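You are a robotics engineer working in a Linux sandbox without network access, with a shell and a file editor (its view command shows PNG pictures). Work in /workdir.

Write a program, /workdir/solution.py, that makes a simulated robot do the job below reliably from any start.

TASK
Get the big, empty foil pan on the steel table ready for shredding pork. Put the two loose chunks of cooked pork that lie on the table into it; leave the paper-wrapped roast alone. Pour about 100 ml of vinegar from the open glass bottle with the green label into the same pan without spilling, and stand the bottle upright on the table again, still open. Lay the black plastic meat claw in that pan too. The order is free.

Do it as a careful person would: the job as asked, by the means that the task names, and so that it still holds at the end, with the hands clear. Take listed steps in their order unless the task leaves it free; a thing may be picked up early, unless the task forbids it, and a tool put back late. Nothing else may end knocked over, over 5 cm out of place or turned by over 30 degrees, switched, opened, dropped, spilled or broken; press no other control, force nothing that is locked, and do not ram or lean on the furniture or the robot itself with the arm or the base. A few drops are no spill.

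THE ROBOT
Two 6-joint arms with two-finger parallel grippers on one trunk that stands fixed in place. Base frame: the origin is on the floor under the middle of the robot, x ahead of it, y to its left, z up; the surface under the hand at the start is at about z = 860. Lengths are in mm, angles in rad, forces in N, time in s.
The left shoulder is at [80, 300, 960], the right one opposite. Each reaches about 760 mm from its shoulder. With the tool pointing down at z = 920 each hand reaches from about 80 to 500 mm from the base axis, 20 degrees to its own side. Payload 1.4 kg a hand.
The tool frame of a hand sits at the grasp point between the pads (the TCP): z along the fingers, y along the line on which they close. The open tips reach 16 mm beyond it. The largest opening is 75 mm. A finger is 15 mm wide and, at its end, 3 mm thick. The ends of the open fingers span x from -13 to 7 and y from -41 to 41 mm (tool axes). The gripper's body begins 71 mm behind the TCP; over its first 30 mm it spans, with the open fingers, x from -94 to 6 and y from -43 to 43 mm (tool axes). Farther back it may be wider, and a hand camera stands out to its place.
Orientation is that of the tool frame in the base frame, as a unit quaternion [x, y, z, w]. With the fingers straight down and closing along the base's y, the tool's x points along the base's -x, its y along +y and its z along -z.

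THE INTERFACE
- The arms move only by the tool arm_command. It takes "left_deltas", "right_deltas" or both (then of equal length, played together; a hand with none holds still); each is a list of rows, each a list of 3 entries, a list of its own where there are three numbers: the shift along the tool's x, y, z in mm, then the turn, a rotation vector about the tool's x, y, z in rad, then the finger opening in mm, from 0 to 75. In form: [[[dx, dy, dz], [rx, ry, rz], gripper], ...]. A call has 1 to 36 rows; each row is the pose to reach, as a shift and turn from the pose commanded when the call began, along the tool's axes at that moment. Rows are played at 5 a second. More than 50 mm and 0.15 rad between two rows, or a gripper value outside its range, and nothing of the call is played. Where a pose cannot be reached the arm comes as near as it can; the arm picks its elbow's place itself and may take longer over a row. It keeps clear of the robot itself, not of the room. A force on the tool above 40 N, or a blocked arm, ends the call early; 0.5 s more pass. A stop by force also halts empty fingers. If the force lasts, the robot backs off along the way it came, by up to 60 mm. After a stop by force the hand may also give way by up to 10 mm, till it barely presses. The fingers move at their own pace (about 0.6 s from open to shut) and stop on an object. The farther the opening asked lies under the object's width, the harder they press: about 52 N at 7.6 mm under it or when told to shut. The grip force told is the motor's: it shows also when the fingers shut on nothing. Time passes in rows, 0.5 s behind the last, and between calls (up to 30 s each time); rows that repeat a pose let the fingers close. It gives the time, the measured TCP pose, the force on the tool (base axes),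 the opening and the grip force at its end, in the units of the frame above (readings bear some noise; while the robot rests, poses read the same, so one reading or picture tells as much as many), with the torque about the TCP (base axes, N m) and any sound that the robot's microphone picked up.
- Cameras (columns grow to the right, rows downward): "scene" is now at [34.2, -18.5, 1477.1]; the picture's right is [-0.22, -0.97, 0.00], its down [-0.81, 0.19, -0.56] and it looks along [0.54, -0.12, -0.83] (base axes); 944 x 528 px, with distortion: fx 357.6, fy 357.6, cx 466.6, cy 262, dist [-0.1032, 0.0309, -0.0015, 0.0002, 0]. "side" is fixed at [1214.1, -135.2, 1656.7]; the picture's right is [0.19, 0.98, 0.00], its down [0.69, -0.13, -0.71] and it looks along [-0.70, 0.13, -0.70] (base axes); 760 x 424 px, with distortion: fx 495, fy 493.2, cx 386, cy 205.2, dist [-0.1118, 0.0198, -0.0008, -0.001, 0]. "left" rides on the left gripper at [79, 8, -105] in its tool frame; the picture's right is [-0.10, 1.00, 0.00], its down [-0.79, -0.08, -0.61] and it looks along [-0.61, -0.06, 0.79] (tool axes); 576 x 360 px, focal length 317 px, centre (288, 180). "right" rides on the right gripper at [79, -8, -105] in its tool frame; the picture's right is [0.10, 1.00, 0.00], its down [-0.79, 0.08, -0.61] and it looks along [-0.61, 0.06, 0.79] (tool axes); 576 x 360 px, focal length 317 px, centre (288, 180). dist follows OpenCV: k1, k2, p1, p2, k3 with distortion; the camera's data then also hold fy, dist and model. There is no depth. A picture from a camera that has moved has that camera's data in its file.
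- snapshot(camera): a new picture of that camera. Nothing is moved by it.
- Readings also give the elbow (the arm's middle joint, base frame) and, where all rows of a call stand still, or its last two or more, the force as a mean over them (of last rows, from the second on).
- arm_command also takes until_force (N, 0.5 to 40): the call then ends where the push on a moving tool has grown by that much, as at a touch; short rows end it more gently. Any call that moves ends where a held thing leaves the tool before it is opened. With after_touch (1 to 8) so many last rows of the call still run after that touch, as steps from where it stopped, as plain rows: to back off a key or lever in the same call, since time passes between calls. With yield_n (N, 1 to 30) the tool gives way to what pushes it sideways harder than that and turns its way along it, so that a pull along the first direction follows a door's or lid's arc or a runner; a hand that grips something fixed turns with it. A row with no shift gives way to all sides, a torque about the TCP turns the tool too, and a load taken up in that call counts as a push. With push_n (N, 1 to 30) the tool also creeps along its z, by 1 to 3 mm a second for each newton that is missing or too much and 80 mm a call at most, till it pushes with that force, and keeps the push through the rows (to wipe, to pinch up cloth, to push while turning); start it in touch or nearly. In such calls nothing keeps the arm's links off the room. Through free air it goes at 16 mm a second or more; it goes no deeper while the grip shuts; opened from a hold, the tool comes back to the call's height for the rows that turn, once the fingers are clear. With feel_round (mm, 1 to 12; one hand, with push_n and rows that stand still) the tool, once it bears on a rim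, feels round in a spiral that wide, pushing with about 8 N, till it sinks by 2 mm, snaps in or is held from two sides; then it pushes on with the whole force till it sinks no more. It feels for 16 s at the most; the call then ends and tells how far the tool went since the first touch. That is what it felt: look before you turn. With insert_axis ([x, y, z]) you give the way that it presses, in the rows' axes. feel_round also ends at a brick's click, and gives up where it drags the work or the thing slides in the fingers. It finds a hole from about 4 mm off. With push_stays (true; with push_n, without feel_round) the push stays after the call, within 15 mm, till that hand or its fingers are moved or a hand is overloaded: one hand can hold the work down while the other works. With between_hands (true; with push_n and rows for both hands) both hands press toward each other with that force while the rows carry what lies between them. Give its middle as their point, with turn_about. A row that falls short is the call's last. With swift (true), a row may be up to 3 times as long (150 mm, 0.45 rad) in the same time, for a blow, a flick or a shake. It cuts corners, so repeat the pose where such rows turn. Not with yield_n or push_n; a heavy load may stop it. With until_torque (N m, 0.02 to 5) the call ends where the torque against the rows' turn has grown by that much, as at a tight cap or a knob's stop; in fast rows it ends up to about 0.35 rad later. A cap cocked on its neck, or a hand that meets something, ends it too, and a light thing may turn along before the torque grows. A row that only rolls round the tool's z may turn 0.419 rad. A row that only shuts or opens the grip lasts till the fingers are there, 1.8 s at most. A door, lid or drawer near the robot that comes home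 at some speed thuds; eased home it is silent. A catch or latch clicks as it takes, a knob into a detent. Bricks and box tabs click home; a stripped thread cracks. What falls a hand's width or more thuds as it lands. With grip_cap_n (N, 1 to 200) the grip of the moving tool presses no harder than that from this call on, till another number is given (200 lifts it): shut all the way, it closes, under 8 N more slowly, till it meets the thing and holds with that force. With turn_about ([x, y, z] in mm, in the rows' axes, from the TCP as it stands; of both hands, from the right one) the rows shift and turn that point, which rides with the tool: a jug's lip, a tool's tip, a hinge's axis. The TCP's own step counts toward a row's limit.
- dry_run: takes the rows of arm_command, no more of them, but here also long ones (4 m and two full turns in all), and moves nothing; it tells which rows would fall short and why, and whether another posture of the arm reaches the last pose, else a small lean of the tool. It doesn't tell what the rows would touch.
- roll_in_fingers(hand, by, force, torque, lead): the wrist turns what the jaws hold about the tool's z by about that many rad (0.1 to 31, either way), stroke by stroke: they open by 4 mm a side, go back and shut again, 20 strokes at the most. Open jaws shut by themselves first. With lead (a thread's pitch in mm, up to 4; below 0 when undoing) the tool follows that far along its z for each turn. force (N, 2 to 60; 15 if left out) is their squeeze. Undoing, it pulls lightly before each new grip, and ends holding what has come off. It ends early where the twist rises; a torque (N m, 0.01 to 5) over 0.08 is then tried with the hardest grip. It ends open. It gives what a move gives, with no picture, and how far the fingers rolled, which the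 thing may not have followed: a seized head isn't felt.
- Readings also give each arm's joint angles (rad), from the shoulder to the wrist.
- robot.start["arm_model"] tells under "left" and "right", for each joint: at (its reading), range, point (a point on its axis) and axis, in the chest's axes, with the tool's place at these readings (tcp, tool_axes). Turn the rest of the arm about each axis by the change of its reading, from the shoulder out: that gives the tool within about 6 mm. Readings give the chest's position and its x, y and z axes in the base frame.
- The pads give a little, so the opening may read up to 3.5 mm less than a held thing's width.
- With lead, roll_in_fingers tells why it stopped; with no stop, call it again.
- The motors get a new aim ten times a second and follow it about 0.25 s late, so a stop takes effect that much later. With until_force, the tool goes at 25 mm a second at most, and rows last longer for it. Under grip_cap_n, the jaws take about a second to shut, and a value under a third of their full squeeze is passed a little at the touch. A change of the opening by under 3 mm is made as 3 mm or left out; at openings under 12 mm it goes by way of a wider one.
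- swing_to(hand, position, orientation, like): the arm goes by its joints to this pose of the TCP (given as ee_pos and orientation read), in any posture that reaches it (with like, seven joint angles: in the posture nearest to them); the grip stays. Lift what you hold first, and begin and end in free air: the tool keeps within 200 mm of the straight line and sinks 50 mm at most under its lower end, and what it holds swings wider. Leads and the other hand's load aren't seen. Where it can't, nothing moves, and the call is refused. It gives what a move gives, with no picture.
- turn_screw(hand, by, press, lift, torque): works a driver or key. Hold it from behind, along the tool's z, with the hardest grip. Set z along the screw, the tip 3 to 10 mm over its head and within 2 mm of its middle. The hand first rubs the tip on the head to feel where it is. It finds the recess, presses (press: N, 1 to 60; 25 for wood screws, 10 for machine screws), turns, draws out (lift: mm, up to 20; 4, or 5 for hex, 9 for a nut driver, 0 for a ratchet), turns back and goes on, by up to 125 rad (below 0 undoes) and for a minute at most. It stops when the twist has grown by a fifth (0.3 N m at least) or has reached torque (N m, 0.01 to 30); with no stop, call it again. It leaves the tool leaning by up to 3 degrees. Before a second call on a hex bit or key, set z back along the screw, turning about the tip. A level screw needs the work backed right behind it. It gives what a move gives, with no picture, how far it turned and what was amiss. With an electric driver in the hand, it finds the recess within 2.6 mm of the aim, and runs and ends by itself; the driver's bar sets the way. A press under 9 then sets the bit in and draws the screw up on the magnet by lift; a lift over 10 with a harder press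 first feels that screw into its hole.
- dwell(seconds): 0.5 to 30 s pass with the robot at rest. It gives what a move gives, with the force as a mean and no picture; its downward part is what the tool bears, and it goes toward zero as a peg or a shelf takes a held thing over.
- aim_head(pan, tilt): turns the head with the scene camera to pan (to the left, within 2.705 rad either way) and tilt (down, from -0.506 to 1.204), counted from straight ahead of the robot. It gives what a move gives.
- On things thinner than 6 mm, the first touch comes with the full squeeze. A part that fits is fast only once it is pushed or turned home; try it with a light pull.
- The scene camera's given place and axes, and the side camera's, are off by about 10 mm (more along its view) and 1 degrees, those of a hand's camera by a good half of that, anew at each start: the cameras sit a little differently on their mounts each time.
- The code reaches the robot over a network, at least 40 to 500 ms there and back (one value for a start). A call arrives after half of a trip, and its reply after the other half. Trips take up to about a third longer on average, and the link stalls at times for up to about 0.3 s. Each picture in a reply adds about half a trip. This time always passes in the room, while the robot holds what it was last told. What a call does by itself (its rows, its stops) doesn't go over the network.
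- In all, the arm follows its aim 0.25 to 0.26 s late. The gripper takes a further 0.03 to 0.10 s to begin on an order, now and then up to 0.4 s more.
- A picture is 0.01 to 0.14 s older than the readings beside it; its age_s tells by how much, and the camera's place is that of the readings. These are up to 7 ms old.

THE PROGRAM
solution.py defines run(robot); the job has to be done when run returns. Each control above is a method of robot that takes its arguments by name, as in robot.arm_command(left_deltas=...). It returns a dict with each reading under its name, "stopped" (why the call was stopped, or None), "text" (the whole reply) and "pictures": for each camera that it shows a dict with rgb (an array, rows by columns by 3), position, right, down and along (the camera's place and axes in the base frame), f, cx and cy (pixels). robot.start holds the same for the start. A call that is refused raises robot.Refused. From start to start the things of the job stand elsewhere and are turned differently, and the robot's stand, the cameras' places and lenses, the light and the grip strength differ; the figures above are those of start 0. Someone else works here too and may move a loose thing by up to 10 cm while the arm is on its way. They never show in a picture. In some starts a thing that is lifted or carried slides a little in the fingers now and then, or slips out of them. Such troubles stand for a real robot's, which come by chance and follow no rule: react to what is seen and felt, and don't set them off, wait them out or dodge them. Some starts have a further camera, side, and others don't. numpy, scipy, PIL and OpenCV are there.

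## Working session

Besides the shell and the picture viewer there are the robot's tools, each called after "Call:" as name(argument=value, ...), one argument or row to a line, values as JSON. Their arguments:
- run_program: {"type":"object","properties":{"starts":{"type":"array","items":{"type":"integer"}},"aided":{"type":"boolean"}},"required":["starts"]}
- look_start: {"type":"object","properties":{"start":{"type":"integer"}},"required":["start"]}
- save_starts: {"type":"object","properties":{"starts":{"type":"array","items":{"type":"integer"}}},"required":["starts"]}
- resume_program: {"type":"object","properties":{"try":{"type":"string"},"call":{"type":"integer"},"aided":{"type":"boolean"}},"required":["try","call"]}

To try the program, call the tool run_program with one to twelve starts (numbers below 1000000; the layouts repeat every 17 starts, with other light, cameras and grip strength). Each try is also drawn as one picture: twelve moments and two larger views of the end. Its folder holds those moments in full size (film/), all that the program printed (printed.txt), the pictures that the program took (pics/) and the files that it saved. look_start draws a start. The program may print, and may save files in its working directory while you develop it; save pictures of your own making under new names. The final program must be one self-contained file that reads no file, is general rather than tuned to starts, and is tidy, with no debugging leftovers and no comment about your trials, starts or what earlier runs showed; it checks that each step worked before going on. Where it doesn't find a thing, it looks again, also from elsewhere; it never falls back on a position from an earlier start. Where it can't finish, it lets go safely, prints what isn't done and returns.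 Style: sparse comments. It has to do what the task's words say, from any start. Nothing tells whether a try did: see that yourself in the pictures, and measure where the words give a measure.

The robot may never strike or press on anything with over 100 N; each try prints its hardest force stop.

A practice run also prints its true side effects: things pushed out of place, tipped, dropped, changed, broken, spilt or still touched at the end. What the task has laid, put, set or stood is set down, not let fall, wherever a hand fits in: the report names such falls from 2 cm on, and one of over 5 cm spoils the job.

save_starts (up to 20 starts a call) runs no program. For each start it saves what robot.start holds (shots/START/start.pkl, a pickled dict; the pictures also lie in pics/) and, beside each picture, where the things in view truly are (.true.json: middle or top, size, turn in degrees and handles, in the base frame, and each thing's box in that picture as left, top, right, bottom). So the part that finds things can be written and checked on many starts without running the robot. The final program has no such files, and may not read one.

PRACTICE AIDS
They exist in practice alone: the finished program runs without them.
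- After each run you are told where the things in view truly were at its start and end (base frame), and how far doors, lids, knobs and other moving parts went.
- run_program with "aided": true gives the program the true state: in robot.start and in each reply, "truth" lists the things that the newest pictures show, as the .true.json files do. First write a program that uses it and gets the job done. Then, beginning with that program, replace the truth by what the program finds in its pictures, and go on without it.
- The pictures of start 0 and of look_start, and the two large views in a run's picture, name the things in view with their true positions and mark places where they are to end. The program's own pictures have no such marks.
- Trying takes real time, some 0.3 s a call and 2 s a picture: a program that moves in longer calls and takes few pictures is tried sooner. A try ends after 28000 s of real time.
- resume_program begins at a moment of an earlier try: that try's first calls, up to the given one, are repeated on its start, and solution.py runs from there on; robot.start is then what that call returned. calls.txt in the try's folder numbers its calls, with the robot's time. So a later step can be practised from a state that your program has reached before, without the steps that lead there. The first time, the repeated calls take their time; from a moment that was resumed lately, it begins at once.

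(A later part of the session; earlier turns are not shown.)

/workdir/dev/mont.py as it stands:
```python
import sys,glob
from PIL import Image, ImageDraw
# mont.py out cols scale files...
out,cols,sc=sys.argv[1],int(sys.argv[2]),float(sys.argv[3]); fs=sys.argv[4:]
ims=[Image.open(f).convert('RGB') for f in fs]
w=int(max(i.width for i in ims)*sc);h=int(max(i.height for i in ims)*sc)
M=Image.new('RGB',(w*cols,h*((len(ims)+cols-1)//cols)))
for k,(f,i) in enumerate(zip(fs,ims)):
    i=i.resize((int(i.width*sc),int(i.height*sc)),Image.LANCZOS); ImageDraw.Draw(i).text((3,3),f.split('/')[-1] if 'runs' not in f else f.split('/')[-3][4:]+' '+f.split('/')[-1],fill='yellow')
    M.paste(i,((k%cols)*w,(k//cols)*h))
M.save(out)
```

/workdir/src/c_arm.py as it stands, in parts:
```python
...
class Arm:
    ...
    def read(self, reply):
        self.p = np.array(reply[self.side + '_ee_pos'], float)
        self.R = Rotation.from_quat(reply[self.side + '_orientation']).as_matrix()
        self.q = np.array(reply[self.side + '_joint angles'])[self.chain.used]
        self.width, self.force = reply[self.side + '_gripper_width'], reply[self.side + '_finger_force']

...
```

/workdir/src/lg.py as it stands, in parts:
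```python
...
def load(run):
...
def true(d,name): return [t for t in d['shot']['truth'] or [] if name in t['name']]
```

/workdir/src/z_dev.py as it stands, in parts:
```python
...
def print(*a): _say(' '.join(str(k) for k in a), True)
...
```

```bash
cd /workdir/src && cat c_arm.py z_dev.py
```

```text
# ---------------------------------------------------------------- moving

STIFFNESS = np.array([80., 80, 80, 10, 10, 10])  # N m / rad, from the shoulder out
TRIM = np.array([20., 20, 20, .1, .1, .1])


class Setback(Exception):
    """A step did not go as planned."""


class Chain:
    """The kinematics of one arm in the base frame."""

    def __init__(self, start, side):
        model = start['arm_model'][side]
        self.used = [i for i, axis in enumerate(model['axis']) if np.linalg.norm(axis) > .5]
        origin, chest = np.array(start['chest position']), np.array(start['chest axes']).T
        self.rest = np.array(model['at'])[self.used]
        self.range = np.array(model['range'])[self.used]
        self.points = np.array(model['point'])[self.used] @ chest.T + origin
        self.axes = np.array([unit(model['axis'][i]) for i in self.used]) @ chest.T
        self.tcp = chest @ model['tcp'] + origin
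        self.tool = Rotation.from_matrix(chest @ np.array(model['tool_axes']).T).as_matrix()

    def pose(self, q):
        """The TCP, its axes and its Jacobian, for each row of joint angles."""
        R, t, points, axes = np.tile(np.eye(3), (len(q), 1, 1)), np.zeros((len(q), 3)), [], []
        for axis, point, angle in zip(self.axes, self.points, (q - self.rest).T):
            points.append(R @ point + t)
            axes.append(R @ axis)
            R = R @ rot(np.outer(angle, axis))
            t = points[-1] - R @ point
        p = R @ self.tcp + t
        return p, R @ self.tool, np.dstack([np.cross(axes, p - points), axes]).transpose(1, 2, 0)

    def solve(self, p, R, margin=0.):
        """Joint angles for rows of poses, and which of the poses they reach. Out of reach, the place comes first."""
        q, scale = np.tile(self.rest, (len(p), 1)), np.array([100, 100, 100, 1, 1, 1.])
        low, high = (self.range + [margin, -margin]).T
        for _ in range(25):
            at, axes, J = self.pose(q)
            error, J = np.c_[p - at, rotvec(R @ axes.mT)] / scale, J / scale[:, None]
            if np.abs(error).max() < 1e-4:
                break
            for _ in range(2):
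                step = np.linalg.solve(J.mT @ J + 1e-3 * np.eye(6), J.mT @ error[..., None])[..., 0]
                J = J * ~((q <= low) & (step < 0) | (q >= high) & (step > 0))[:, None]
            q = np.clip(q + step / np.maximum(1, 2 * np.abs(step).max(1, keepdims=True)), low, high)
        return q, np.abs(error).max(1) < 2e-3


class Arm:
    """Moves a soft arm: the sag under a load is fed forward, and what is left over is trimmed out."""

    def __init__(self, robot, side):
        self.robot, self.side, self.sign = robot, side, 1 if side == 'left' else -1
        self.chain = Chain(robot.start, side)
        self.read(robot.start)
        self.goal = self.sent = self.p, self.R
        self.trim, self.mount = np.zeros(6), np.zeros(3)
        self.load, self.opening = 0., 75.

    def read(self, reply):
        self.p = np.array(reply[self.side + '_ee_pos'], float)
        self.R = Rotation.from_quat(reply[self.side + '_orientation']).as_matrix()
        self.q = np.array(reply[self.side + '_joint angles'])[self.chain.used]
        self.width, self.force = reply[self.side + '_gripper_width'], reply[self.side + '_finger_force']

    def heading(self, p):
        return bearing(p - self.chain.points[0])

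    def reaches(self, p, R):
        return self.chain.solve(p, R, .04)[1]

    def outward(self, p, degrees):
        """Turns that lean the fingers away from the shoulder."""
        return rot(-np.radians(degrees)[:, None] * spin(self.heading(p))[..., 1])

    def leaning(self, p, R):
        """The pose with the least further lean outward that the arm reaches."""
        axes = self.outward(p, np.arange(0, 44, 4)) @ R
        return p, axes[self.reaches(np.tile(p, (len(axes), 1)), axes).argmax()]

    def softness(self):
        """The sag of the TCP in mm per kg."""
        return 9.81e-3 * np.sum(self.chain.pose(self.q[None])[2][0, 2] ** 2 / STIFFNESS)

    def aim(self, p, R, load):
        """What to command, within the joints' ranges, so that the loaded tool comes to these poses."""
        q = self.chain.solve(p + self.trim[:3], rot(self.trim[3:]) @ R, .02)[0]
        q += 9.81e-3 * load[:, None] * self.chain.pose(q)[2][:, 2] / STIFFNESS
        return list(zip(*self.chain.pose(np.clip(q, *(self.chain.range + [.02, -.02]).T))[:2]))

    def way(self, p, R, change, pace):
        """Poses on the straight way to p, R, easing out and in, and their shares of that way."""
        def shares(angle):
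            n = int(max(np.linalg.norm(p - p0) / 30, angle / .1, change / .25) / pace) + 1
            return (1 - np.cos(np.pi * np.arange(1, n + 1)[:, None] / n)) / 2

        p0, R0 = self.goal
        turn = rotvec(R0.T @ R)
        k = shares(np.linalg.norm(turn))
        axes = R0 @ rot(k * turn)
        if not self.chain.solve(p0 + k * (p - p0), axes)[1].all():
            # The shortest turn passes a joint's stop: turn as the joints would.
            first, last = self.chain.solve(np.array([p0, p]), np.array([R0, R]))[0]
            k = shares(np.abs(last - first).max())
            axes = self.chain.pose(first + k * (last - first))[1]
        return p0 + k * (p - p0), axes, k[:, 0]

    def send(self, poses, **options):
        rows, (p0, R0) = [], self.sent
        for p, R in poses:
            turn = rotvec(R0.T @ R)
            n = int(max(np.linalg.norm(p - p0) / 48, np.linalg.norm(turn) / .145)) + 1
            rows += [(p0 + (p - p0) * k / n, R0 @ rot(turn * k / n)) for k in range(1, n + 1)]
            p0, R0 = p, R
        for part in np.array_split(np.arange(len(rows)), (len(rows) + 35) // 36):
            p0, R0 = self.sent
            deltas = [[(R0.T @ (rows[i][0] - p0)).tolist(), rotvec(R0.T @ rows[i][1]).tolist(), self.opening]
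                      for i in part]
            reply = self.robot.arm_command(**{self.side + '_deltas': deltas}, **options)
            self.read(reply)
            self.sent = rows[part[-1]]
            if reply['stopped'] or 'out of reach' in reply['text']:
                self.goal = self.sent = self.p, self.R
                self.trim[:] = 0
                raise Setback(reply['stopped'] or 'out of reach')

    def route(self, *stops, pace=1., rest=0):
        """Go through stops of (position, axes) or (position, axes, load in kg), easing into each."""
        poses = []
        for p, R, *load in stops:
            load = load[0] if load else self.load
            points, axes, share = self.way(p, R, abs(load - self.load), pace)
            poses += self.aim(points, axes, self.load + share * (load - self.load))
            self.goal, self.load = (p, R), load
        self.send(poses + poses[-1:] * rest)

    def settle(self, tolerance=2., axes=(1, 1, 1), tries=3):
        for _ in range(tries):
            error = np.r_[(self.goal[0] - self.p) * axes, rotvec(self.goal[1] @ self.R.T)]
            if np.linalg.norm(error[:3]) < tolerance and np.linalg.norm(error[3:]) < tolerance / 100:
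                return
            self.trim = np.clip(self.trim + error, -TRIM, TRIM)
            self.route(self.goal)

    def arrive(self, tolerance):
        self.settle(tolerance)
        if np.linalg.norm(self.goal[0] - self.p) > 10:
            raise Setback('the hand does not get where it should')

    def fingers(self, opening, force=200.):
        self.opening = float(opening)
        self.send([self.sent] * 5, grip_cap_n=force)

    def holds(self, grip):
        """Judged once the fingers press; until then their opening tells nothing."""
        for _ in range(4):
            if self.opening == 0 and self.force < 3:
                self.read(self.robot.dwell(seconds=1))
        return self.opening == 0 and grip.least < self.width < grip.most

    def check(self, grip):
        if not self.holds(grip):
            raise Setback('the fingers hold nothing')

    def look(self):
        view = View(self.robot.snapshot(camera=self.side)['pictures'][self.side])
        view.pos += self.R @ self.mount
        view.hide_fingers(self.p, self.R, self.width)
        return view

    def rise(self):
        p, R = self.goal
        self.route(self.leaning(np.r_[p[:2], max(p[2], TABLE + 150)], R))

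    def park(self):
        """Go beside the trunk, out of the head's view."""
        self.trim[:], self.load = 0, 0.
        self.route((np.array([200., self.sign * 500, TABLE + 160]), tool(self.sign * 55, 15)))

    def withdraw(self):
        self.rise()
        self.park()

    def let_go(self, grip):
        """Lower what is still held to the height it was taken at, and open."""
        p, R = self.goal
        if self.holds(grip) and p[2] > TABLE + grip.height:
            with suppress(Setback):
                self.route((np.r_[p[:2], TABLE + grip.height], R, 0), pace=.3)
        if self.opening == 0:
            self.fingers(grip.opening)

    def calibrate(self):
        first = View(self.robot.start['pictures'][self.side])
        view = self.look()
        self.mount = camera_shift(view, (view.grey + first.grey) / 2, self.p, self.R)



import pickle as _pk
np.set_printoptions(precision=2, suppress=True, linewidth=200)
_LOG = []
_R = [None]
class _Spy:
    def __init__(s, r): s.r = r; s.start = r.start; s.Refused = r.Refused; s.last = r.start; s.n = 0; s.truth = r.start.get('truth')
    def __getattr__(s, k):
        def f(**a):
            out = getattr(s.r, k)(**a); s.n += 1
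            if k == 'snapshot':
                s.truth = out.get('truth', s.truth)
                _LOG.append(dict(tag='pic', cam=a['camera'], n=s.n, truth=out.get('truth'), pic={q: v for q, v in out['pictures'][a['camera']].items() if q != 'rgb'}))
            else:
                s.last = out
                odd = [l for l in out['text'].split('\n') if l and not l.startswith(('time', 'left', 'right', 'chest', 'head pan', 'stops so far', 'stopped in'))]
                if out['stopped'] or odd: _say('#%d TEXT %s %s' % (s.n, out['stopped'], odd), bool(odd))
            return out
        return f
_F = open('notes.txt', 'w')
_print = print
def _say(s, loud=False):
    _F.write(s + '\n'); _F.flush()
    if loud: _print(s[:300])
def print(*a): _say(' '.join(str(k) for k in a), True)
def _fmt(x):
    if isinstance(x, Thing): return '%s(%.0f,%.0f y%.0f s%.2f)' % (x.kind, x.at[0], x.at[1], x.yaw, x.score)
    if isinstance(x, (list, tuple)): return '[' + ' '.join(_fmt(k) for k in x) + ']'
    if isinstance(x, (float, np.floating)): return '%.3f' % x
    return str(x)
def note(tag, *a, arm=None, look=False, head=False):
    r = _R[0]
    if look and _PICS: r.snapshot(camera=arm.side)
    if head and _PICS: r.snapshot(camera='scene')
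    s = '#%d t%.0f %s %s' % (r.n, r.last['time'], tag, ' '.join(_fmt(x) for x in a))
    d = dict(tag=tag, a=[tuple(x) if isinstance(x, Thing) else x for x in a if not isinstance(x, list)], n=r.n, last={k: v for k, v in r.last.items() if k not in ('pictures', 'arm_model')})
    if arm:
        s += ' | p%s e%s r%s w%.1f f%.0f load%.3f' % (arm.p.round(1), (arm.p - arm.goal[0]).round(1), np.degrees(rotvec(arm.R @ arm.goal[1].T)).round(1), arm.width, r.last[arm.side + '_finger_force'], arm.load)
        d.update(p=arm.p, R=arm.R, q=arm.q, goal=arm.goal, sent=arm.sent, mount=arm.mount, load=arm.load, soft=arm.softness(), side=arm.side, width=arm.width)
    _say(s); _LOG.append(d)
_run = run
def run(robot):
    _R[0] = _Spy(robot)
    try: _run(_R[0])
    finally: _pk.dump(_LOG, open('log.pkl', 'wb'))
```

```bash
cd /workdir/src && cat d_job.py
```

```text
# ---------------------------------------------------------------- planning

def local(thing, points):
    """Points in a thing's own frame: x, y and the height over the table."""
    return np.moveaxis((points - thing.at) @ spin(thing.yaw), -1, 0)


def distance(thing, points):
    """Roughly how far points are from a thing, or from the pan's walls. Heights are surer, so they count double."""
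    x, y, z = local(thing, points)
    if thing.kind == 'pan':
        aside, top = np.abs(box(x, y, *PAN_HALF, 40) + PAN_SLOPE * ramp(z, PAN_HEIGHT, 0) + 5) - 5, PAN_HEIGHT
    elif thing.kind == 'pork':
        aside, top = box(x, y, PORK_HALF + 4, PORK_HALF), PORK_HEIGHT
    elif thing.kind == 'claw':
        aside, top = box(x - 50, y, 63, 62, 15), 28
    else:
        aside, top = np.hypot(x, y) - BOTTLE_RADIUS, BOTTLE_HEIGHT
    return np.maximum(aside, 2 * (z - top))


def clearance(things, points):
    return np.min([distance(thing, points).min(-1) for thing in things] + [np.full(len(points), np.inf)], 0)


def depth_in(pan, points):
    """How far points lie inside the pan's floor, seen from above."""
    return -box(*local(pan, points)[:2], *PAN_HALF - PAN_SLOPE)


def hand_points(opening):
    """Points on the fingers, the body and the camera (tool frame)."""
    finger = np.r_[path([[3, 3, 16], [2, 7, -2], [4, 13, -25], [8, 22, -50]], 8),
                   path([[-11, 3, 16], [-38, 6, -25], [-55, 16, -50]], 6)] + [0, opening / 2, 0]
    half = np.r_[finger, path([[6, 43, -71], [-94, 43, -71], [-94, 0, -71]], 7), [[98, 25, -92]]]
    return np.r_[half, half * [1, -1, 1]]


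def outline(thing):
    """Points round a thing's foot, from its grasp point."""
    back, front, half = (-32, 32, 30) if thing.kind == 'pork' else (-13, 113, 62)
    corners = [[back, half, 0], [front, half, 0], [front, -half, 0], [back, -half, 0], [back, half, 0]]
    return path(corners, 25) @ spin(thing.yaw).T


Grasp = namedtuple('Grasp', 'merit arm thing p R')
Release = namedtuple('Release', 'cost p R laid points')
Grip = namedtuple('Grip', 'height look opening force least most')
GRIPS = {'pork': Grip(30., 52., 75., 12., 35., 70.), 'claw': Grip(16., 45., 44., 20., 12., 30.)}
OVERLOOK, CARRY = 110., 135.


def floor_spots(pan, x, y):
    return pan.at + np.c_[x, y, 0 * x] @ spin(pan.yaw).T


def plan_grasp(arm, thing, pan, others):
    """The best way to take a thing from above, leaning more for a far pan. Its merit is -inf out of reach."""
    grip, pork = GRIPS[thing.kind], thing.kind == 'pork'
    side, lean, cant = combinations((0, 90, 180, 270) if pork else (90, 270), (12, 18, 25, 32), (0, -12, 12, -22, 22))
    z = np.c_[np.tan(np.radians(lean)), np.tan(np.radians(cant)), -np.ones(len(side))] @ spin(arm.heading(thing.at)).T
    y = spin(thing.yaw + side)[..., 1]
    y[:, 2] = np.sum(y * z, 1)
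    y, z = unit(y), unit(z)
    p, R = np.tile(thing.at + grip.height * UP, (len(side), 1)), np.stack([np.cross(y, z), y, z], -1)
    hand = hand_points(grip.opening)
    room = clearance(others, p[:, None] + np.r_[hand, hand - [0, 0, 25]] @ R.mT)
    q, reached = arm.chain.solve(p - grip.look * z, R, .04)
    roll = np.abs(q[:, -1])
    wanted = 12 + 13 * ramp(np.linalg.norm(pan.at - arm.chain.points[0]), 620, 690)
    merit = np.minimum(room, 16) - .3 * np.abs(lean - wanted) - .4 * np.abs(cant) - 14 * pork * (side % 180 > 0)
    merit -= roll + 30 * ramp(roll, 1.7, 2.05)
    merit[~(reached & arm.reaches(p, R))] = -np.inf
    return Grasp(merit.max(), arm, thing, p[0], R[merit.argmax()])


def squeeze(room):
    """The cost of passing something with so little room."""
    return np.maximum(36 - room, 0) ** 2 / 30


def releases(grasp, pan, others):
    """For each place in the pan, the best way within reach to set the thing down there."""
    _, arm, thing, p, R = grasp
    x, y, swivel, lean = combinations(np.arange(-180, 121, 12.), np.arange(-84, 85, 12.), range(-90, 91, 22), (0, 7, 14, 21))
    spots = floor_spots(pan, x, y)
    swivel = swivel + arm.heading(spots) - arm.heading(p)
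    turns = arm.outward(spots, lean) @ spin(swivel)
    foot = (outline(thing) - (p[2] - TABLE) * UP) @ turns.mT
    targets = spots - foot[..., 2].min(1)[:, None] * UP
    foot += targets[:, None]
    both = np.hstack([foot, targets[:, None] + hand_points(GRIPS[thing.kind].opening) @ (turns @ R).mT])
    cost = squeeze(np.minimum(depth_in(pan, foot).min(1) + 5, clearance([pan], both))) + squeeze(5 + clearance(others, both))
    cost += .6 * (foot[..., 2].mean(1) - TABLE) + .02 * np.abs(swivel) + .02 * np.linalg.norm(spots - arm.chain.points[0], axis=1)
    order = np.argsort(cost)
    order = order[cost[order] < 90]
    order = order[arm.reaches(targets[order] + 25 * UP, turns[order] @ R)] if len(order) else order
    return [Release(cost[i], targets[i], turns[i] @ R, thing._replace(at=spots[i], yaw=thing.yaw + swivel[i]), both[i])
            for i in order[np.sort(np.unique(spots[order], axis=0, return_index=True)[1])][:150]]


def plan_release(grasps, pan, others):
    """How to set down the first of these things so that the later ones find room too."""
    options = [releases(grasp, pan, others) for grasp in grasps[:3]]
    if not options[0]:
        raise Setback('no free place in the pan is within reach')
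    options = [ways for ways in options if ways]
    index = np.ix_(*[range(len(ways)) for ways in options])
    total = sum(np.array([way.cost for way in ways])[i] for ways, i in zip(options, index))
    for later in range(len(options)):
        points = np.array([way.points for way in options[later]])
        for first in range(later):
            room = np.array([clearance([way.laid], points) for way in options[first]])
            total = total + squeeze(5 + room)[index[first], index[later]]
    note('place', total.min(), [o[i].laid for o, i in zip(options, np.unravel_index(total.argmin(), total.shape))])
    return options[0][np.unravel_index(total.argmin(), total.shape)[0]]


def excess(sip):
    """The ml that must stand over the bottle's lip for a sip of so many ml to run out."""
    return sip / 2 + np.sqrt(sip ** 2 / 4 + 44 * sip)


def plan_pour(arm, R, pan, others):
    """Where over the pan to hold the bottle, and the tool's axes with the bottle upright."""
    x, y, heading = combinations(np.arange(-180, 181, 20.), np.arange(-80, 81, 20.), -arm.sign * np.arange(30, 121, 10))
    spots = floor_spots(pan, x, y)
    p = spots - 135 * spin(heading + arm.sign * 90)[..., 0]
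    axes = spin(heading - bearing(R[:, 2])) @ R
    askew = np.abs(heading - arm.heading(p - 165 * axes[..., 2]))
    merit = np.minimum(np.minimum(depth_in(pan, spots), depth_in(pan, p) + 50), 75) - np.abs(askew - 57)
    merit += .5 * np.minimum(clearance(others, spots[:, None]), 45)
    merit[~(arm.reaches(p + 280 * UP, axes) & arm.reaches(p + 175 * UP, axes @ spin(-arm.sign * 105)))] = -np.inf
    if merit.max() < 20:
        raise Setback('the pan is out of reach for pouring')
    note('pour at', merit.max(), spots[merit.argmax()], p[merit.argmax()], heading[merit.argmax()])
    return p[merit.argmax()], axes[merit.argmax()]


# ---------------------------------------------------------------- the job

WANTED = {'pan': 1, 'pork': 2, 'claw': 1, 'bottle': 1}
DOSE, ML_PER_MM, ML_PER_DEGREE = 100., 3., 28.
BOTTLE = Grip(103., 62., 75., 200., 55., 71.)
BOTTLE_LEAN, BOTTLE_MASS = 75., .63


class Job:
    def __init__(self, robot):
        self.robot = robot
        self.arms = [Arm(robot, side) for side in ('left', 'right')]
        self.things, self.laid = [], []
        self.full = self.poured = 0.
        self.depth = self.label = self.seat = 0.  # The bottle's place in the fingers; seat is the label's first.

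    def attempt(self, step, *args, tries=1):
        for _ in range(tries):
            try:
                step(*args)
                return True
            except (Setback, self.robot.Refused) as why:
                print('Setback:', why)
        return False

    def all(self, kind):
        return [thing for thing in self.things if thing.kind == kind]

    def one(self, kind):
        if not self.all(kind):
            raise Setback(f'the {kind} is nowhere to be seen')
        return self.all(kind)[0]

    def besides(self, thing):
        return [other for other in self.things if other is not thing]

    def arm_for(self, thing):
        return min(self.arms, key=lambda arm: np.linalg.norm(thing.at - arm.chain.points[0]))

    def in_pan(self, thing):
        return depth_in(self.one('pan'), thing.at) > -25

    def head_view(self, pan=0., tilt=.85):
        self.robot.aim_head(pan=pan, tilt=tilt)
        return View(self.robot.snapshot(camera='scene')['pictures']['scene'])

    def views(self):
        """Viewpoints in turn, each with the part of the table that it shows well."""
        for pan, tilt in ((0, .85), (-.4, .95), (.4, .95)):
            yield self.head_view(pan, tilt), (570, 0), (250, 600)
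        for arm in self.arms[::-1]:
            arm.route(arm.leaning(np.array([290., arm.sign * 270, TABLE + 290]), tool(-arm.sign * 15, 0)))
            view = arm.look()
            arm.park()
            yield view, (520, arm.sign * 200), (200, 300)

    def credible(self, found):
        """The sure finds, best first. Less proof is needed where the hand has left such a thing."""
        def proof(thing):
            return thing.score + .12 * any(
                laid.kind == thing.kind and np.linalg.norm(laid.at - thing.at) < 65 for laid in self.laid)
        return sorted((thing for thing in found if proof(thing) > .3), key=proof, reverse=True)

    def survey(self, kinds=tuple(WANTED)):
        """Find these kinds of things anew, from further viewpoints while something is missing."""
        finders = {'pan': find_pan, 'pork': find_pork, 'claw': find_claw, 'bottle': find_bottle}
        found = {kind: [] if kind in kinds else self.all(kind) for kind in WANTED}
        for view, centre, reach in self.views():
            for kind in kinds:
                if len(found[kind]) < WANTED[kind]:
                    seen = self.credible(finders[kind](view, centre, reach))[:WANTED[kind] + (kind == 'pork')]
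                    found[kind] = max(found[kind], seen, key=len)
            self.things = sum(found.values(), [])
            note('survey', self.things)
            if all(len(found[kind]) >= WANTED[kind] for kind in kinds):
                break

    def locate_pan(self):
        old = self.one('pan')
        found = find_pan(self.head_view(), old.at[:2], 130, old.yaw + np.arange(-24, 25, 3))
        note('pan', found)
        return found[0] if found and np.linalg.norm(found[0].at - old.at) > 20 else old

    def spot(self, arm, thing, reach):
        """Find a thing again in the hand's picture."""
        view = arm.look()
        if thing.kind == 'pork':
            found = [centre_pork(view, pork) for pork in find_pork(view, thing.at[:2], reach + 25, 1.25)]
        else:
            found = find_claw(view, thing.at[:2], reach + 15, 1.25, thing.yaw + np.arange(-16, 17, 2))
        note('spot', thing, found, arm=arm)
        seen = min(found, key=lambda f: np.linalg.norm(f.at - thing.at), default=None)
        if not seen or np.linalg.norm(seen.at - thing.at) > reach:
            raise Setback(f'the {thing.kind} is not where it was')
        return seen._replace(yaw=thing.yaw + wrap(seen.yaw - thing.yaw, 90 if thing.kind == 'pork' else 360))

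    def pick(self, arm, thing, R):
        grip = GRIPS[thing.kind]
        arm.opening = grip.opening
        sight = unit(UP * 1.5 - R[:, 2] + .5 * R[:, 0])
        for height, reach in ((OVERLOOK, 55), (grip.look, 22), (grip.look, 9)):
            back = sight / sight[2] if height == OVERLOOK else R[:, 2] / R[2, 2]
            arm.route(arm.leaning(thing.at + grip.height * UP + height * back, R))
            arm.arrive(4 if height == OVERLOOK else 2)
            seen = self.spot(arm, thing, reach)
            R, thing = spin(np.clip(seen.yaw - thing.yaw, -12, 12)) @ R, seen
        p = thing.at + grip.height * UP
        arm.route((p + 18 * R[:, 2] / R[2, 2], R), pace=.6)
        arm.arrive(2)
        arm.route((p, R), pace=.4)
        arm.settle(2.5, tries=1)
        note('down', arm=arm)
        arm.fingers(0, grip.force)
        note('shut', arm=arm, look=True)
        arm.check(grip)
        return thing

    def set_down(self, arm, p, R, grip):
        arm.route(arm.leaning(p + CARRY * UP, R), pace=.7)
        arm.check(grip)
        arm.route((p + 25 * UP, R), pace=.6)
        arm.settle(3, axes=(1, 1, .5), tries=2)
        arm.route((p + UP, R, .05), pace=.3)
        note('placed', arm=arm, look=True)
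        arm.check(grip)
        arm.fingers(min(75, arm.width + 18), grip.force)
        note('open', arm=arm, look=True)
        arm.route((*arm.leaning(p + 50 * R[:, 2] / R[2, 2], R), 0), pace=.5)

    def put_in_pan(self, grasps):
        _, arm, thing, _, R = grasps[0]
        grip = GRIPS[thing.kind]
        others = [other for other in self.besides(thing) if other.kind != 'pan']
        others += [laid for laid in self.laid if not any(np.linalg.norm(laid.at - other.at) < 65 for other in others)]
        plan_release(grasps[:1], self.one('pan'), others)
        note('pick', thing)
        thing = self.pick(arm, thing, R)
        held = grasps[0]._replace(thing=thing, p=arm.p, R=arm.goal[1])
        try:
            arm.route((*arm.leaning(held.p + CARRY * UP, held.R), .15), pace=.3)
            note('lifted', arm=arm, look=True)
            arm.check(grip)
            _, p, R, laid, _ = plan_release([held] + grasps[1:], self.locate_pan(), others)
            note('release', 0, 0, 0, p)
            self.set_down(arm, p, R, grip)
        except Setback:
            if arm.holds(grip):
                arm.rise()
                self.set_down(arm, held.p, held.R, grip)
            raise
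        self.laid.append(laid)

    def fill_pan(self):
        """The claw goes first where it is free to take, since it needs the most room."""
        for _ in range(10):
            grasps = [plan_grasp(self.arm_for(thing), thing, self.one('pan'), self.besides(thing))
                      for thing in self.all('claw') + self.all('pork') if not self.in_pan(thing)]
            note('plans', [(round(grasp.merit, 1), grasp.thing.kind) for grasp in grasps])
            grasps = sorted((grasp for grasp in grasps if np.isfinite(grasp.merit)),
                            key=lambda grasp: -grasp.merit - 15 * (grasp.thing.kind == 'claw'))
            if not grasps:
                return
            self.attempt(self.put_in_pan, grasps)
            self.attempt(grasps[0].arm.let_go, GRIPS[grasps[0].thing.kind], tries=2)
            self.attempt(grasps[0].arm.withdraw, tries=3)
            self.survey()

    def take_bottle(self, arm, bottle):
        """Grasp the bottle from the outer side, which keeps its lever on the soft wrist short."""
        heading = arm.heading(bottle.at) - arm.sign * 50
        ahead = spin(heading)[:, 0]
        foot, twist = bottle.at, np.eye(3)
        arm.opening = 75.
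        arm.route((foot + 180 * UP - 190 * ahead, tool(heading, 45)))
        for back, rise, lean, reach in ((160, 50, 60, 40), (110, 15, 70, 20), (70, 0, BOTTLE_LEAN, 0),
                                        (48, 0, BOTTLE_LEAN, 0), (26, 0, BOTTLE_LEAN, 0)):
            arm.route((foot + twist @ ((BOTTLE.height + rise) * UP - back * ahead), twist @ tool(heading, lean)),
                      pace=1 if rise else .5)
            arm.arrive(3 if rise else 1.5)
            seen, axis, fit = fit_bottle(arm.look(), foot, reach)
            note('bottle', seen, axis, fit, arm=arm)
            if fit < .5 or np.linalg.norm((seen - foot)[:2]) > reach + 25:
                raise Setback('the bottle is not where it was')
            foot, twist = seen, rot(ahead * (np.cross(UP, axis) @ ahead))
        p, R = foot + twist @ (BOTTLE.height * UP - 5 * ahead), twist @ tool(heading, BOTTLE_LEAN)
        arm.route((p, R), pace=.4)
        arm.settle(1.5, tries=1)
        arm.fingers(0, BOTTLE.force)
        note('bottle shut', arm=arm, look=True)
        arm.check(BOTTLE)

    def leave_bottle(self, arm):
        arm.fingers(75)
        note('let go', arm=arm, look=True)
        p, R = arm.goal
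        back = unit(R[:, 2] * [1, 1, 0])
        arm.route((p - 70 * back, R, 0), pace=.4)
        arm.route((p - 150 * back + 70 * UP, tool(bearing(back), 50)))

    def level(self, arm):
        """The ml in the upright bottle, from the vinegar's height against the label, or nan."""
        self.depth, label, surface = gauge(arm.look(), arm.p, arm.R, self.depth, self.label)
        if np.isfinite(label):
            self.label = label
        return ML_PER_MM * (surface - self.label + LABEL_TOP)

    def weight(self, arm):
        """The grams in the hand, from its sag. Coming to rest from above and from below cancels the friction."""
        (p, R), load, heights = arm.goal, arm.load, []
        for extra in (.5, -.5) * 4:
            arm.route((p, R, load + extra), (p, R, load), pace=.7, rest=2)
            heights.append(arm.p[2])
        return 1000 * (load + (p[2] - np.mean(heights)) / arm.softness())

    def check_seat(self, arm, steady=True):
        arm.check(BOTTLE)
        if not steady or self.depth < -18 or abs(self.label - self.seat) > 15:
            raise Setback('the bottle has slid in the fingers')

    def tip(self, arm, p, R, roll):
        arm.route((p + 180 * UP, R @ spin(-arm.sign * (roll - 8))))
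        arm.route((p + 175 * UP, R @ spin(-arm.sign * roll)), pace=.3, rest=12)
        note('tilted', roll, arm=arm, look=True)

    def pour(self, arm, p, R):
        """Pour in sips, a little steeper each time, and measure with the bottle upright in between."""
        upright = p + 220 * UP, R
        arm.route(upright, pace=.5, rest=3)
        amount = self.level(arm)
        if np.isnan(amount):
            measure, full, roll = self.weight, self.weight(arm) + self.poured, 80.
        else:
            self.full = self.full or amount + self.poured
            measure, full, roll = self.level, self.full, 84 - (amount - 300) / ML_PER_DEGREE
            self.poured = full - amount
        note('full', full, arm=arm)
        for _ in range(20):
            if self.poured > DOSE - 6:
                return
            self.check_seat(arm)
            self.attempt(self.tip, arm, p, R, roll)
            arm.route(upright, rest=3)
            arm.check(BOTTLE)
            sip = full - measure(arm) - self.poured
            if np.isnan(sip):
                raise Setback('the level of the vinegar is out of sight')
            self.poured += sip
            arm.load -= sip / 1000
            note('sip', roll, sip, self.poured, arm=arm)
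            sip = max(sip, 0)
            roll += min(3, (excess(.8 * max(DOSE - self.poured, 0)) - excess(sip) + sip) / ML_PER_DEGREE)

    def lift_and_pour(self, arm, p, R):
        self.depth, self.label = 0., LABEL_TOP - BOTTLE.height
        amount = self.level(arm)
        self.seat, arm.trim[:] = self.label, 0
        for height in (35, 135):
            arm.route((arm.goal[0], R, BOTTLE_MASS - self.poured / 1000), (p + height * UP, R), pace=.4)
            arm.check(BOTTLE)
            change = self.level(arm) - amount
            note('bottle lifted', change, arm=arm)
            self.check_seat(arm, np.isnan(amount) or abs(change) < 30)
        self.pour(arm, *plan_pour(arm, R, self.locate_pan(), self.all('pork') + self.all('claw')))

    def stand_bottle(self, arm, p, R):
        """Bring the bottle back to where it was taken, and let it sink until the table bears it."""
        if np.linalg.norm((arm.p - p)[:2]) > 30:
            upright = spin(bearing(arm.R[:, 2]) - bearing(R[:, 2])) @ R
            arm.route((np.r_[arm.goal[0][:2], p[2] + 135], upright), (p + 135 * UP, R), pace=.5)
            if arm.holds(BOTTLE):
                self.level(arm)
                low = p + (self.seat - self.label) * UP
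                arm.route((low + 25 * UP, R), pace=.5)
                arm.settle(3)
                note('above stand', arm=arm, look=True)
                arm.route((low, R), pace=.2)
        for _ in range(10):
            height = arm.p[2]
            arm.route((np.r_[p[:2], height], R, 0), pace=.4)
            note('sink', arm=arm)
            if arm.p[2] > height - 6:
                break
        arm.settle(2, axes=(1, 1, 0))
        note('stood', arm=arm, look=True)

    def add_vinegar(self):
        for _ in range(6):
            bottle = self.one('bottle')
            arm = self.arm_for(bottle)
            if self.attempt(self.take_bottle, arm, bottle):
                p, R = arm.p, arm.R
                self.attempt(self.lift_and_pour, arm, p, R)
                self.attempt(self.stand_bottle, arm, p, R, tries=3)
            self.attempt(self.leave_bottle, arm, tries=2)
            self.attempt(arm.withdraw, tries=3)
            self.survey(('pan', 'bottle'))
            if self.poured > DOSE - 15:
                return

    def prepare(self):
        for arm in self.arms:
            arm.withdraw()
            arm.calibrate()
        self.survey()

    def undone(self):
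        laid = [thing.kind for thing in self.things if self.all('pan') and self.in_pan(thing)]
        steps = {'both chunks of pork in the pan': laid.count('pork') == max(2, len(self.all('pork'))),
                 'the claw in the pan': 'claw' in laid,
                 f'100 ml of vinegar in the pan ({self.poured:.0f} ml poured)': abs(self.poured - DOSE) < 20,
                 'the bottle upright on the table': self.all('bottle')}
        return [step for step, done in steps.items() if not done]


def run(robot):
    job = Job(robot)
    job.attempt(job.prepare, tries=2)
    job.attempt(job.fill_pan)
    job.attempt(job.add_vinegar)
    print('Not done: ' + '; '.join(job.undone()) if job.undone() else f'Done, with {job.poured:.0f} ml of vinegar.')
```

```bash
cd /workdir && ls; ls runs | tail -30; cat src/lg.py; cat src/t20.py; grep -n "spot\|Setback" runs/018_start3/notes.txt | head -30
```

```text
__pycache__
dev
pics
runs
shots
solution.py
src
start0
009_start0
010_start12
010_start2
010_start3
010_start5
010_start7
010_start9
011_start7
012_start0
012_start12
012_start9
013_start2
014_start12
014_start5
014_start7
014_start9
015_start0
015_start12
015_start13
015_start9
016_start12
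017_start0
017_start12
017_start5
018_start0
018_start1
018_start12
018_start2
018_start3
018_start9
# dev helper: load a run's log with pictures
import pickle,glob,numpy as np
from PIL import Image
for f in ('a_base.py','b_see.py','c_arm.py','d_job.py'): exec(open('/workdir/src/'+f).read())
np.set_printoptions(precision=2, suppress=True, linewidth=200)
def load(run):
    L=pickle.load(open(run+'/log.pkl','rb'))
    files=[f for f in sorted(glob.glob(run+'/pics/*.png'),key=lambda f:int(f.split('/')[-1].split('_')[0])) if not f.split('/')[-1].startswith('000')]
    pics=[d for d in L if d['tag']=='pic']
    assert len(files)==len(pics),(len(files),len(pics))
    for d,f in zip(pics,files): d['file']=f
    last=None
    for d in L:
        if d['tag']=='pic': last=d
        else: d['shot']=last
    return L
def view_of(d):
    s=d['shot']; v=View(dict(s['pic'],rgb=np.array(Image.open(s['file']).convert('RGB'))))
    v.rgb=np.array(Image.open(s['file']).convert('RGB'))
    if s['cam']!='scene': v.pos+=d['R']@d['mount']; v.hide_fingers(d['p'],d['R'],d['width'])
    return v
def true(d,name): return [t for t in d['shot']['truth'] or [] if name in t['name']]
exec(open('lg.py').read())
import sys,os
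from collections import defaultdict
G=defaultdict(list); bad=[]
for r in sorted(glob.glob('../runs/01[457]_*')):
    L=load(r); seen=set()
    for d in L:
        if d['tag'] in ('survey','truth') and d['shot'] and d['shot']['cam']=='scene' and d['shot']['n'] not in seen and d['shot']['pic']['along'][1]**2<.01:
            seen.add(d['shot']['n']); fs=[f for f in find_pork(view_of(d),(570,0),(250,600))]; ts=true(d,'pork')
            used=set()
            for t in ts:
                m=[(f.score,i) for i,f in enumerate(fs) if np.linalg.norm(f.at[:2]-t['centre'][:2])<55]
                sc=max(m)[0] if m else 0; used|={max(m)[1]} if m else set()
                G['head',t['size'][0],t['tilt']>30].append(sc)
                if sc<.3: bad.append((r[8:],d['n'],t['centre'],t['tilt'],round(sc,2)))
            G['head false'].append(max([0]+[f.score for i,f in enumerate(fs) if i not in used]))
        elif d['tag'] in('spot','look'):
            th=d['a'][0 if d['tag']=='spot' else 1]
            if th[0]!='pork' or not true(d,'pork'): continue
            v=view_of(d); fs=[centre_pork(v,f) for f in find_pork(v,th[1][:2],60,1.25)]
            t=min(true(d,'pork'),key=lambda t:np.linalg.norm(t['centre'][:2]-th[1][:2]))
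            f=min(fs,key=lambda f:np.linalg.norm(f.at-th[1]),default=None)
            if f is None: bad.append((r[8:],d['n'],'hand none')); continue
            G['hand',t['size'][0],round(t['tilt']/80),d['p'][2]>970].append(np.r_[f.at[:2]-t['centre'][:2],f.score*100])
for k in sorted(G,key=str):
    A=np.array(G[k]); print(k,len(A),np.percentile(A,[0,10,50,90,100],axis=0).T.round(2 if A.ndim==1 else 0).tolist())
print(bad)
5:#11 t18 spot claw(573,-273 y6 s0.41) [claw(574,-263 y8 s0.31)] | p[ 559.  -249.9  986.2] e[2.1 1.4 0.2] r[-0.1  0.   0.1] w44.0 f0 load0.000
6:#16 t22 spot claw(574,-263 y8 s0.31) [] | p[ 558.1 -264.3  917.6] e[-1.6 -0.  -3.4] r[0.2 0.6 0.1] w44.0 f0 load0.000
7:Setback: the claw is not where it was
12:#23 t34 spot claw(573,-273 y6 s0.42) [claw(573,-263 y8 s0.30)] | p[ 556.8 -251.1  986.6] e[-0.1  0.2  0.6] r[-0.  -0.1  0.1] w44.0 f0 load0.000
13:#28 t38 spot claw(573,-263 y8 s0.30) [] | p[ 558.3 -264.5  917.7] e[-0.1 -0.2 -3.3] r[0.1 0.3 0.2] w44.0 f0 load0.000
14:Setback: the claw is not where it was
19:#34 t50 spot claw(573,-273 y6 s0.41) [claw(573,-263 y8 s0.31)] | p[ 554.9 -252.5  988.8] e[-2.  -1.2  2.8] r[-0.3 -0.3  0.2] w44.0 f0 load0.000
20:#39 t54 spot claw(573,-263 y8 s0.31) [] | p[ 559.1 -264.5  919.7] e[ 0.7 -0.2 -1.3] r[0.1 0.1 0.2] w44.0 f0 load0.000
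21:Setback: the claw is not where it was
26:#45 t66 spot claw(573,-273 y6 s0.41) [claw(573,-263 y8 s0.31)] | p[ 554.2 -252.9  988.4] e[-2.7 -1.6  2.4] r[-0.1 -0.1  0.3] w44.0 f0 load0.000
27:#50 t70 spot claw(573,-263 y8 s0.31) [] | p[ 557.9 -264.4  918.2] e[-0.5 -0.1 -2.8] r[0.2 0.4 0.2] w44.0 f0 load0.000
28:Setback: the claw is not where it was
33:#56 t82 spot claw(573,-273 y6 s0.41) [claw(573,-263 y8 s0.32)] | p[ 554.7 -253.3  987.7] e[-2.2 -2.   1.7] r[-0.3  0.   0.1] w44.0 f0 load0.000
34:#61 t85 spot claw(573,-263 y8 s0.32) [] | p[ 557.2 -264.5  918.7] e[-1.2 -0.2 -2.3] r[0.1 0.4 0. ] w44.0 f0 load0.000
35:Setback: the claw is not where it was
40:#67 t97 spot claw(573,-273 y6 s0.42) [claw(574,-263 y8 s0.32)] | p[ 555.8 -253.9  987.5] e[-1.1 -2.6  1.5] r[-0.5 -0.2  0.1] w44.0 f0 load0.000
41:#72 t101 spot claw(574,-263 y8 s0.32) [] | p[ 558.2 -264.5  917. ] e[-1.5 -0.2 -4. ] r[0.  0.5 0.1] w44.0 f0 load0.000
42:Setback: the claw is not where it was
47:#78 t112 spot claw(573,-273 y6 s0.41) [claw(574,-263 y8 s0.31)] | p[ 555.1 -253.3  988. ] e[-1.8 -2.   2. ] r[-0.2  0.1  0.2] w44.0 f0 load0.000
48:#83 t116 spot claw(574,-263 y8 s0.31) [] | p[ 559.7 -264.   920.2] e[ 0.   0.3 -0.8] r[0.2 0.2 0.2] w44.0 f0 load0.000
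49:Setback: the claw is not where it was
54:#89 t128 spot claw(573,-273 y6 s0.42) [claw(574,-263 y8 s0.31)] | p[ 556.4 -254.1  988.1] e[-0.5 -2.8  2.1] r[-0.4 -0.1  0.1] w44.0 f0 load0.000
55:#93 t131 spot claw(574,-263 y8 s0.31) [] | p[ 559.1 -264.3  919.1] e[-0.6 -0.  -1.9] r[-0.1  0.6  0.1] w44.0 f0 load0.000
56:Setback: the claw is not where it was
61:#99 t143 spot claw(573,-273 y6 s0.42) [claw(573,-263 y8 s0.31)] | p[ 555.2 -253.7  987.9] e[-1.7 -2.4  1.9] r[-0.2 -0.2  0.2] w44.0 f0 load0.000
62:#104 t147 spot claw(573,-263 y8 s0.31) [] | p[ 560.9 -264.3  921.2] e[ 2.5 -0.   0.2] r[ 0.2 -0.  -0.1] w44.0 f0 load0.000
63:Setback: the claw is not where it was
68:#110 t159 spot claw(573,-273 y6 s0.41) [claw(574,-263 y8 s0.31)] | p[ 556.9 -254.5  987.4] e[ 0.  -3.2  1.4] r[-0.2 -0.1 -0.1] w44.0 f0 load0.000
69:#115 t163 spot claw(574,-263 y8 s0.31) [] | p[ 559.5 -263.5  919.9] e[-0.2  0.8 -1.1] r[0.  0.2 0. ] w44.0 f0 load0.000
70:Setback: the claw is not where it was
```

```bash
cd /workdir/src && cat > t23.py <<'EOF'
exec(open('lg.py').read())
import sys
S=[]
for r in sorted(glob.glob('../runs/01[4578]_*')):
    try: L=load(r)
    except Exception as e: print(r,'skip',e); continue
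    n=0
    for d in L:
        if d['tag'] in('spot','look'):
            th=d['a'][0 if d['tag']=='spot' else 1]
            if th[0]!='claw' or not true(d,'claw'): continue
            n+=1
            if n>4: break
            S.append((r[8:],d,th,true(d,'claw')[0]))
pickle.dump(S,open('claws.pkl','wb'))
print(len(S)); print(S[0][3])
for r,d,th,t in S: print(r,d['n'],d['p'].round(0),d['shot']['file'].split('/')[-1])
EOF
python t23.py
```

```text
46
{'name': 'meat claw', 'centre': [632.0, -366.0, 871.0], 'size': [132.0, 126.0, 31.0], 'yaw': 8.0, 'tilt': 0, 'foot_top_z': [856.0, 886.0], 'handles': [[585.0, -373.0, 871.0]]}
014_start12 70 [ 564. -362.  988.] 083_right.png
014_start12 75 [ 570. -355.  920.] 089_right.png
014_start12 78 [ 570. -355.  921.] 092_right.png
014_start12 97 [ 619. -331.  989.] 114_right.png
014_start5 73 [ 558. -132.  989.] 087_right.png
014_start5 78 [ 572. -169.  916.] 092_right.png
014_start5 81 [ 573. -167.  920.] 096_right.png
014_start7 74 [ 556. -240.  986.] 088_right.png
014_start7 77 [ 581. -266.  920.] 091_right.png
014_start7 79 [ 581. -268.  920.] 093_right.png
014_start9 79 [ 575. -130.  992.] 093_right.png
014_start9 82 [ 581. -167.  921.] 096_right.png
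014_start9 87 [ 583. -166.  923.] 102_right.png
014_start9 112 [ 574. -127.  987.] 131_right.png
015_start0 10 [ 560. -216.  988.] 012_right.png
015_start0 15 [ 578. -270.  919.] 017_right.png
015_start0 18 [ 573. -269.  921.] 021_right.png
015_start12 11 [ 566. -360.  986.] 013_right.png
015_start12 16 [ 570. -355.  920.] 018_right.png
015_start12 20 [ 570. -358.  919.] 023_right.png
015_start12 26 [ 566. -354.  987.] 031_right.png
015_start13 10 [ 546. -147.  988.] 013_right.png
015_start13 15 [ 567. -168.  918.] 019_right.png
015_start13 19 [ 564. -169.  921.] 023_right.png
015_start9 10 [ 559. -136.  988.] 012_right.png
015_start9 15 [ 571. -167.  919.] 017_right.png
015_start9 19 [ 566. -168.  920.] 022_right.png
018_start0 11 [ 559. -213.  986.] 014_right.png
018_start0 16 [ 576. -268.  916.] 020_right.png
018_start0 20 [ 574. -269.  922.] 024_right.png
018_start1 11 [ 563. -229.  987.] 014_right.png
018_start1 16 [ 569. -261.  918.] 020_right.png
018_start1 18 [ 571. -265.  920.] 022_right.png
018_start12 11 [ 567. -362.  986.] 013_right.png
018_start12 16 [ 568. -356.  923.] 019_right.png
018_start12 20 [ 569. -357.  921.] 023_right.png
018_start2 11 [ 550. -230.  987.] 013_right.png
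018_start2 16 [ 575. -266.  914.] 018_right.png
018_start2 21 [ 577. -273.  921.] 024_right.png
018_start3 11 [ 559. -250.  986.] 013_right.png
018_start3 16 [ 558. -264.  918.] 018_right.png
018_start3 23 [ 557. -251.  987.] 027_right.png
018_start3 28 [ 558. -264.  918.] 032_right.png
018_start9 10 [ 559. -135.  989.] 012_right.png
018_start9 13 [ 572. -168.  920.] 015_right.png
018_start9 18 [ 569. -170.  920.] 021_right.png
```

```bash
cd /workdir && python dev/mont.py dev/m.png 3 1 runs/018_start3/pics/013_right.png runs/018_start3/pics/018_right.png runs/018_start12/pics/019_right.png runs/018_start0/pics/020_right.png runs/018_start1/pics/020_right.png runs/018_start2/pics/018_right.png runs/014_start5/pics/092_right.png runs/014_start7/pics/091_right.png runs/015_start13/pics/019_right.png
```

```text
(no output)
```

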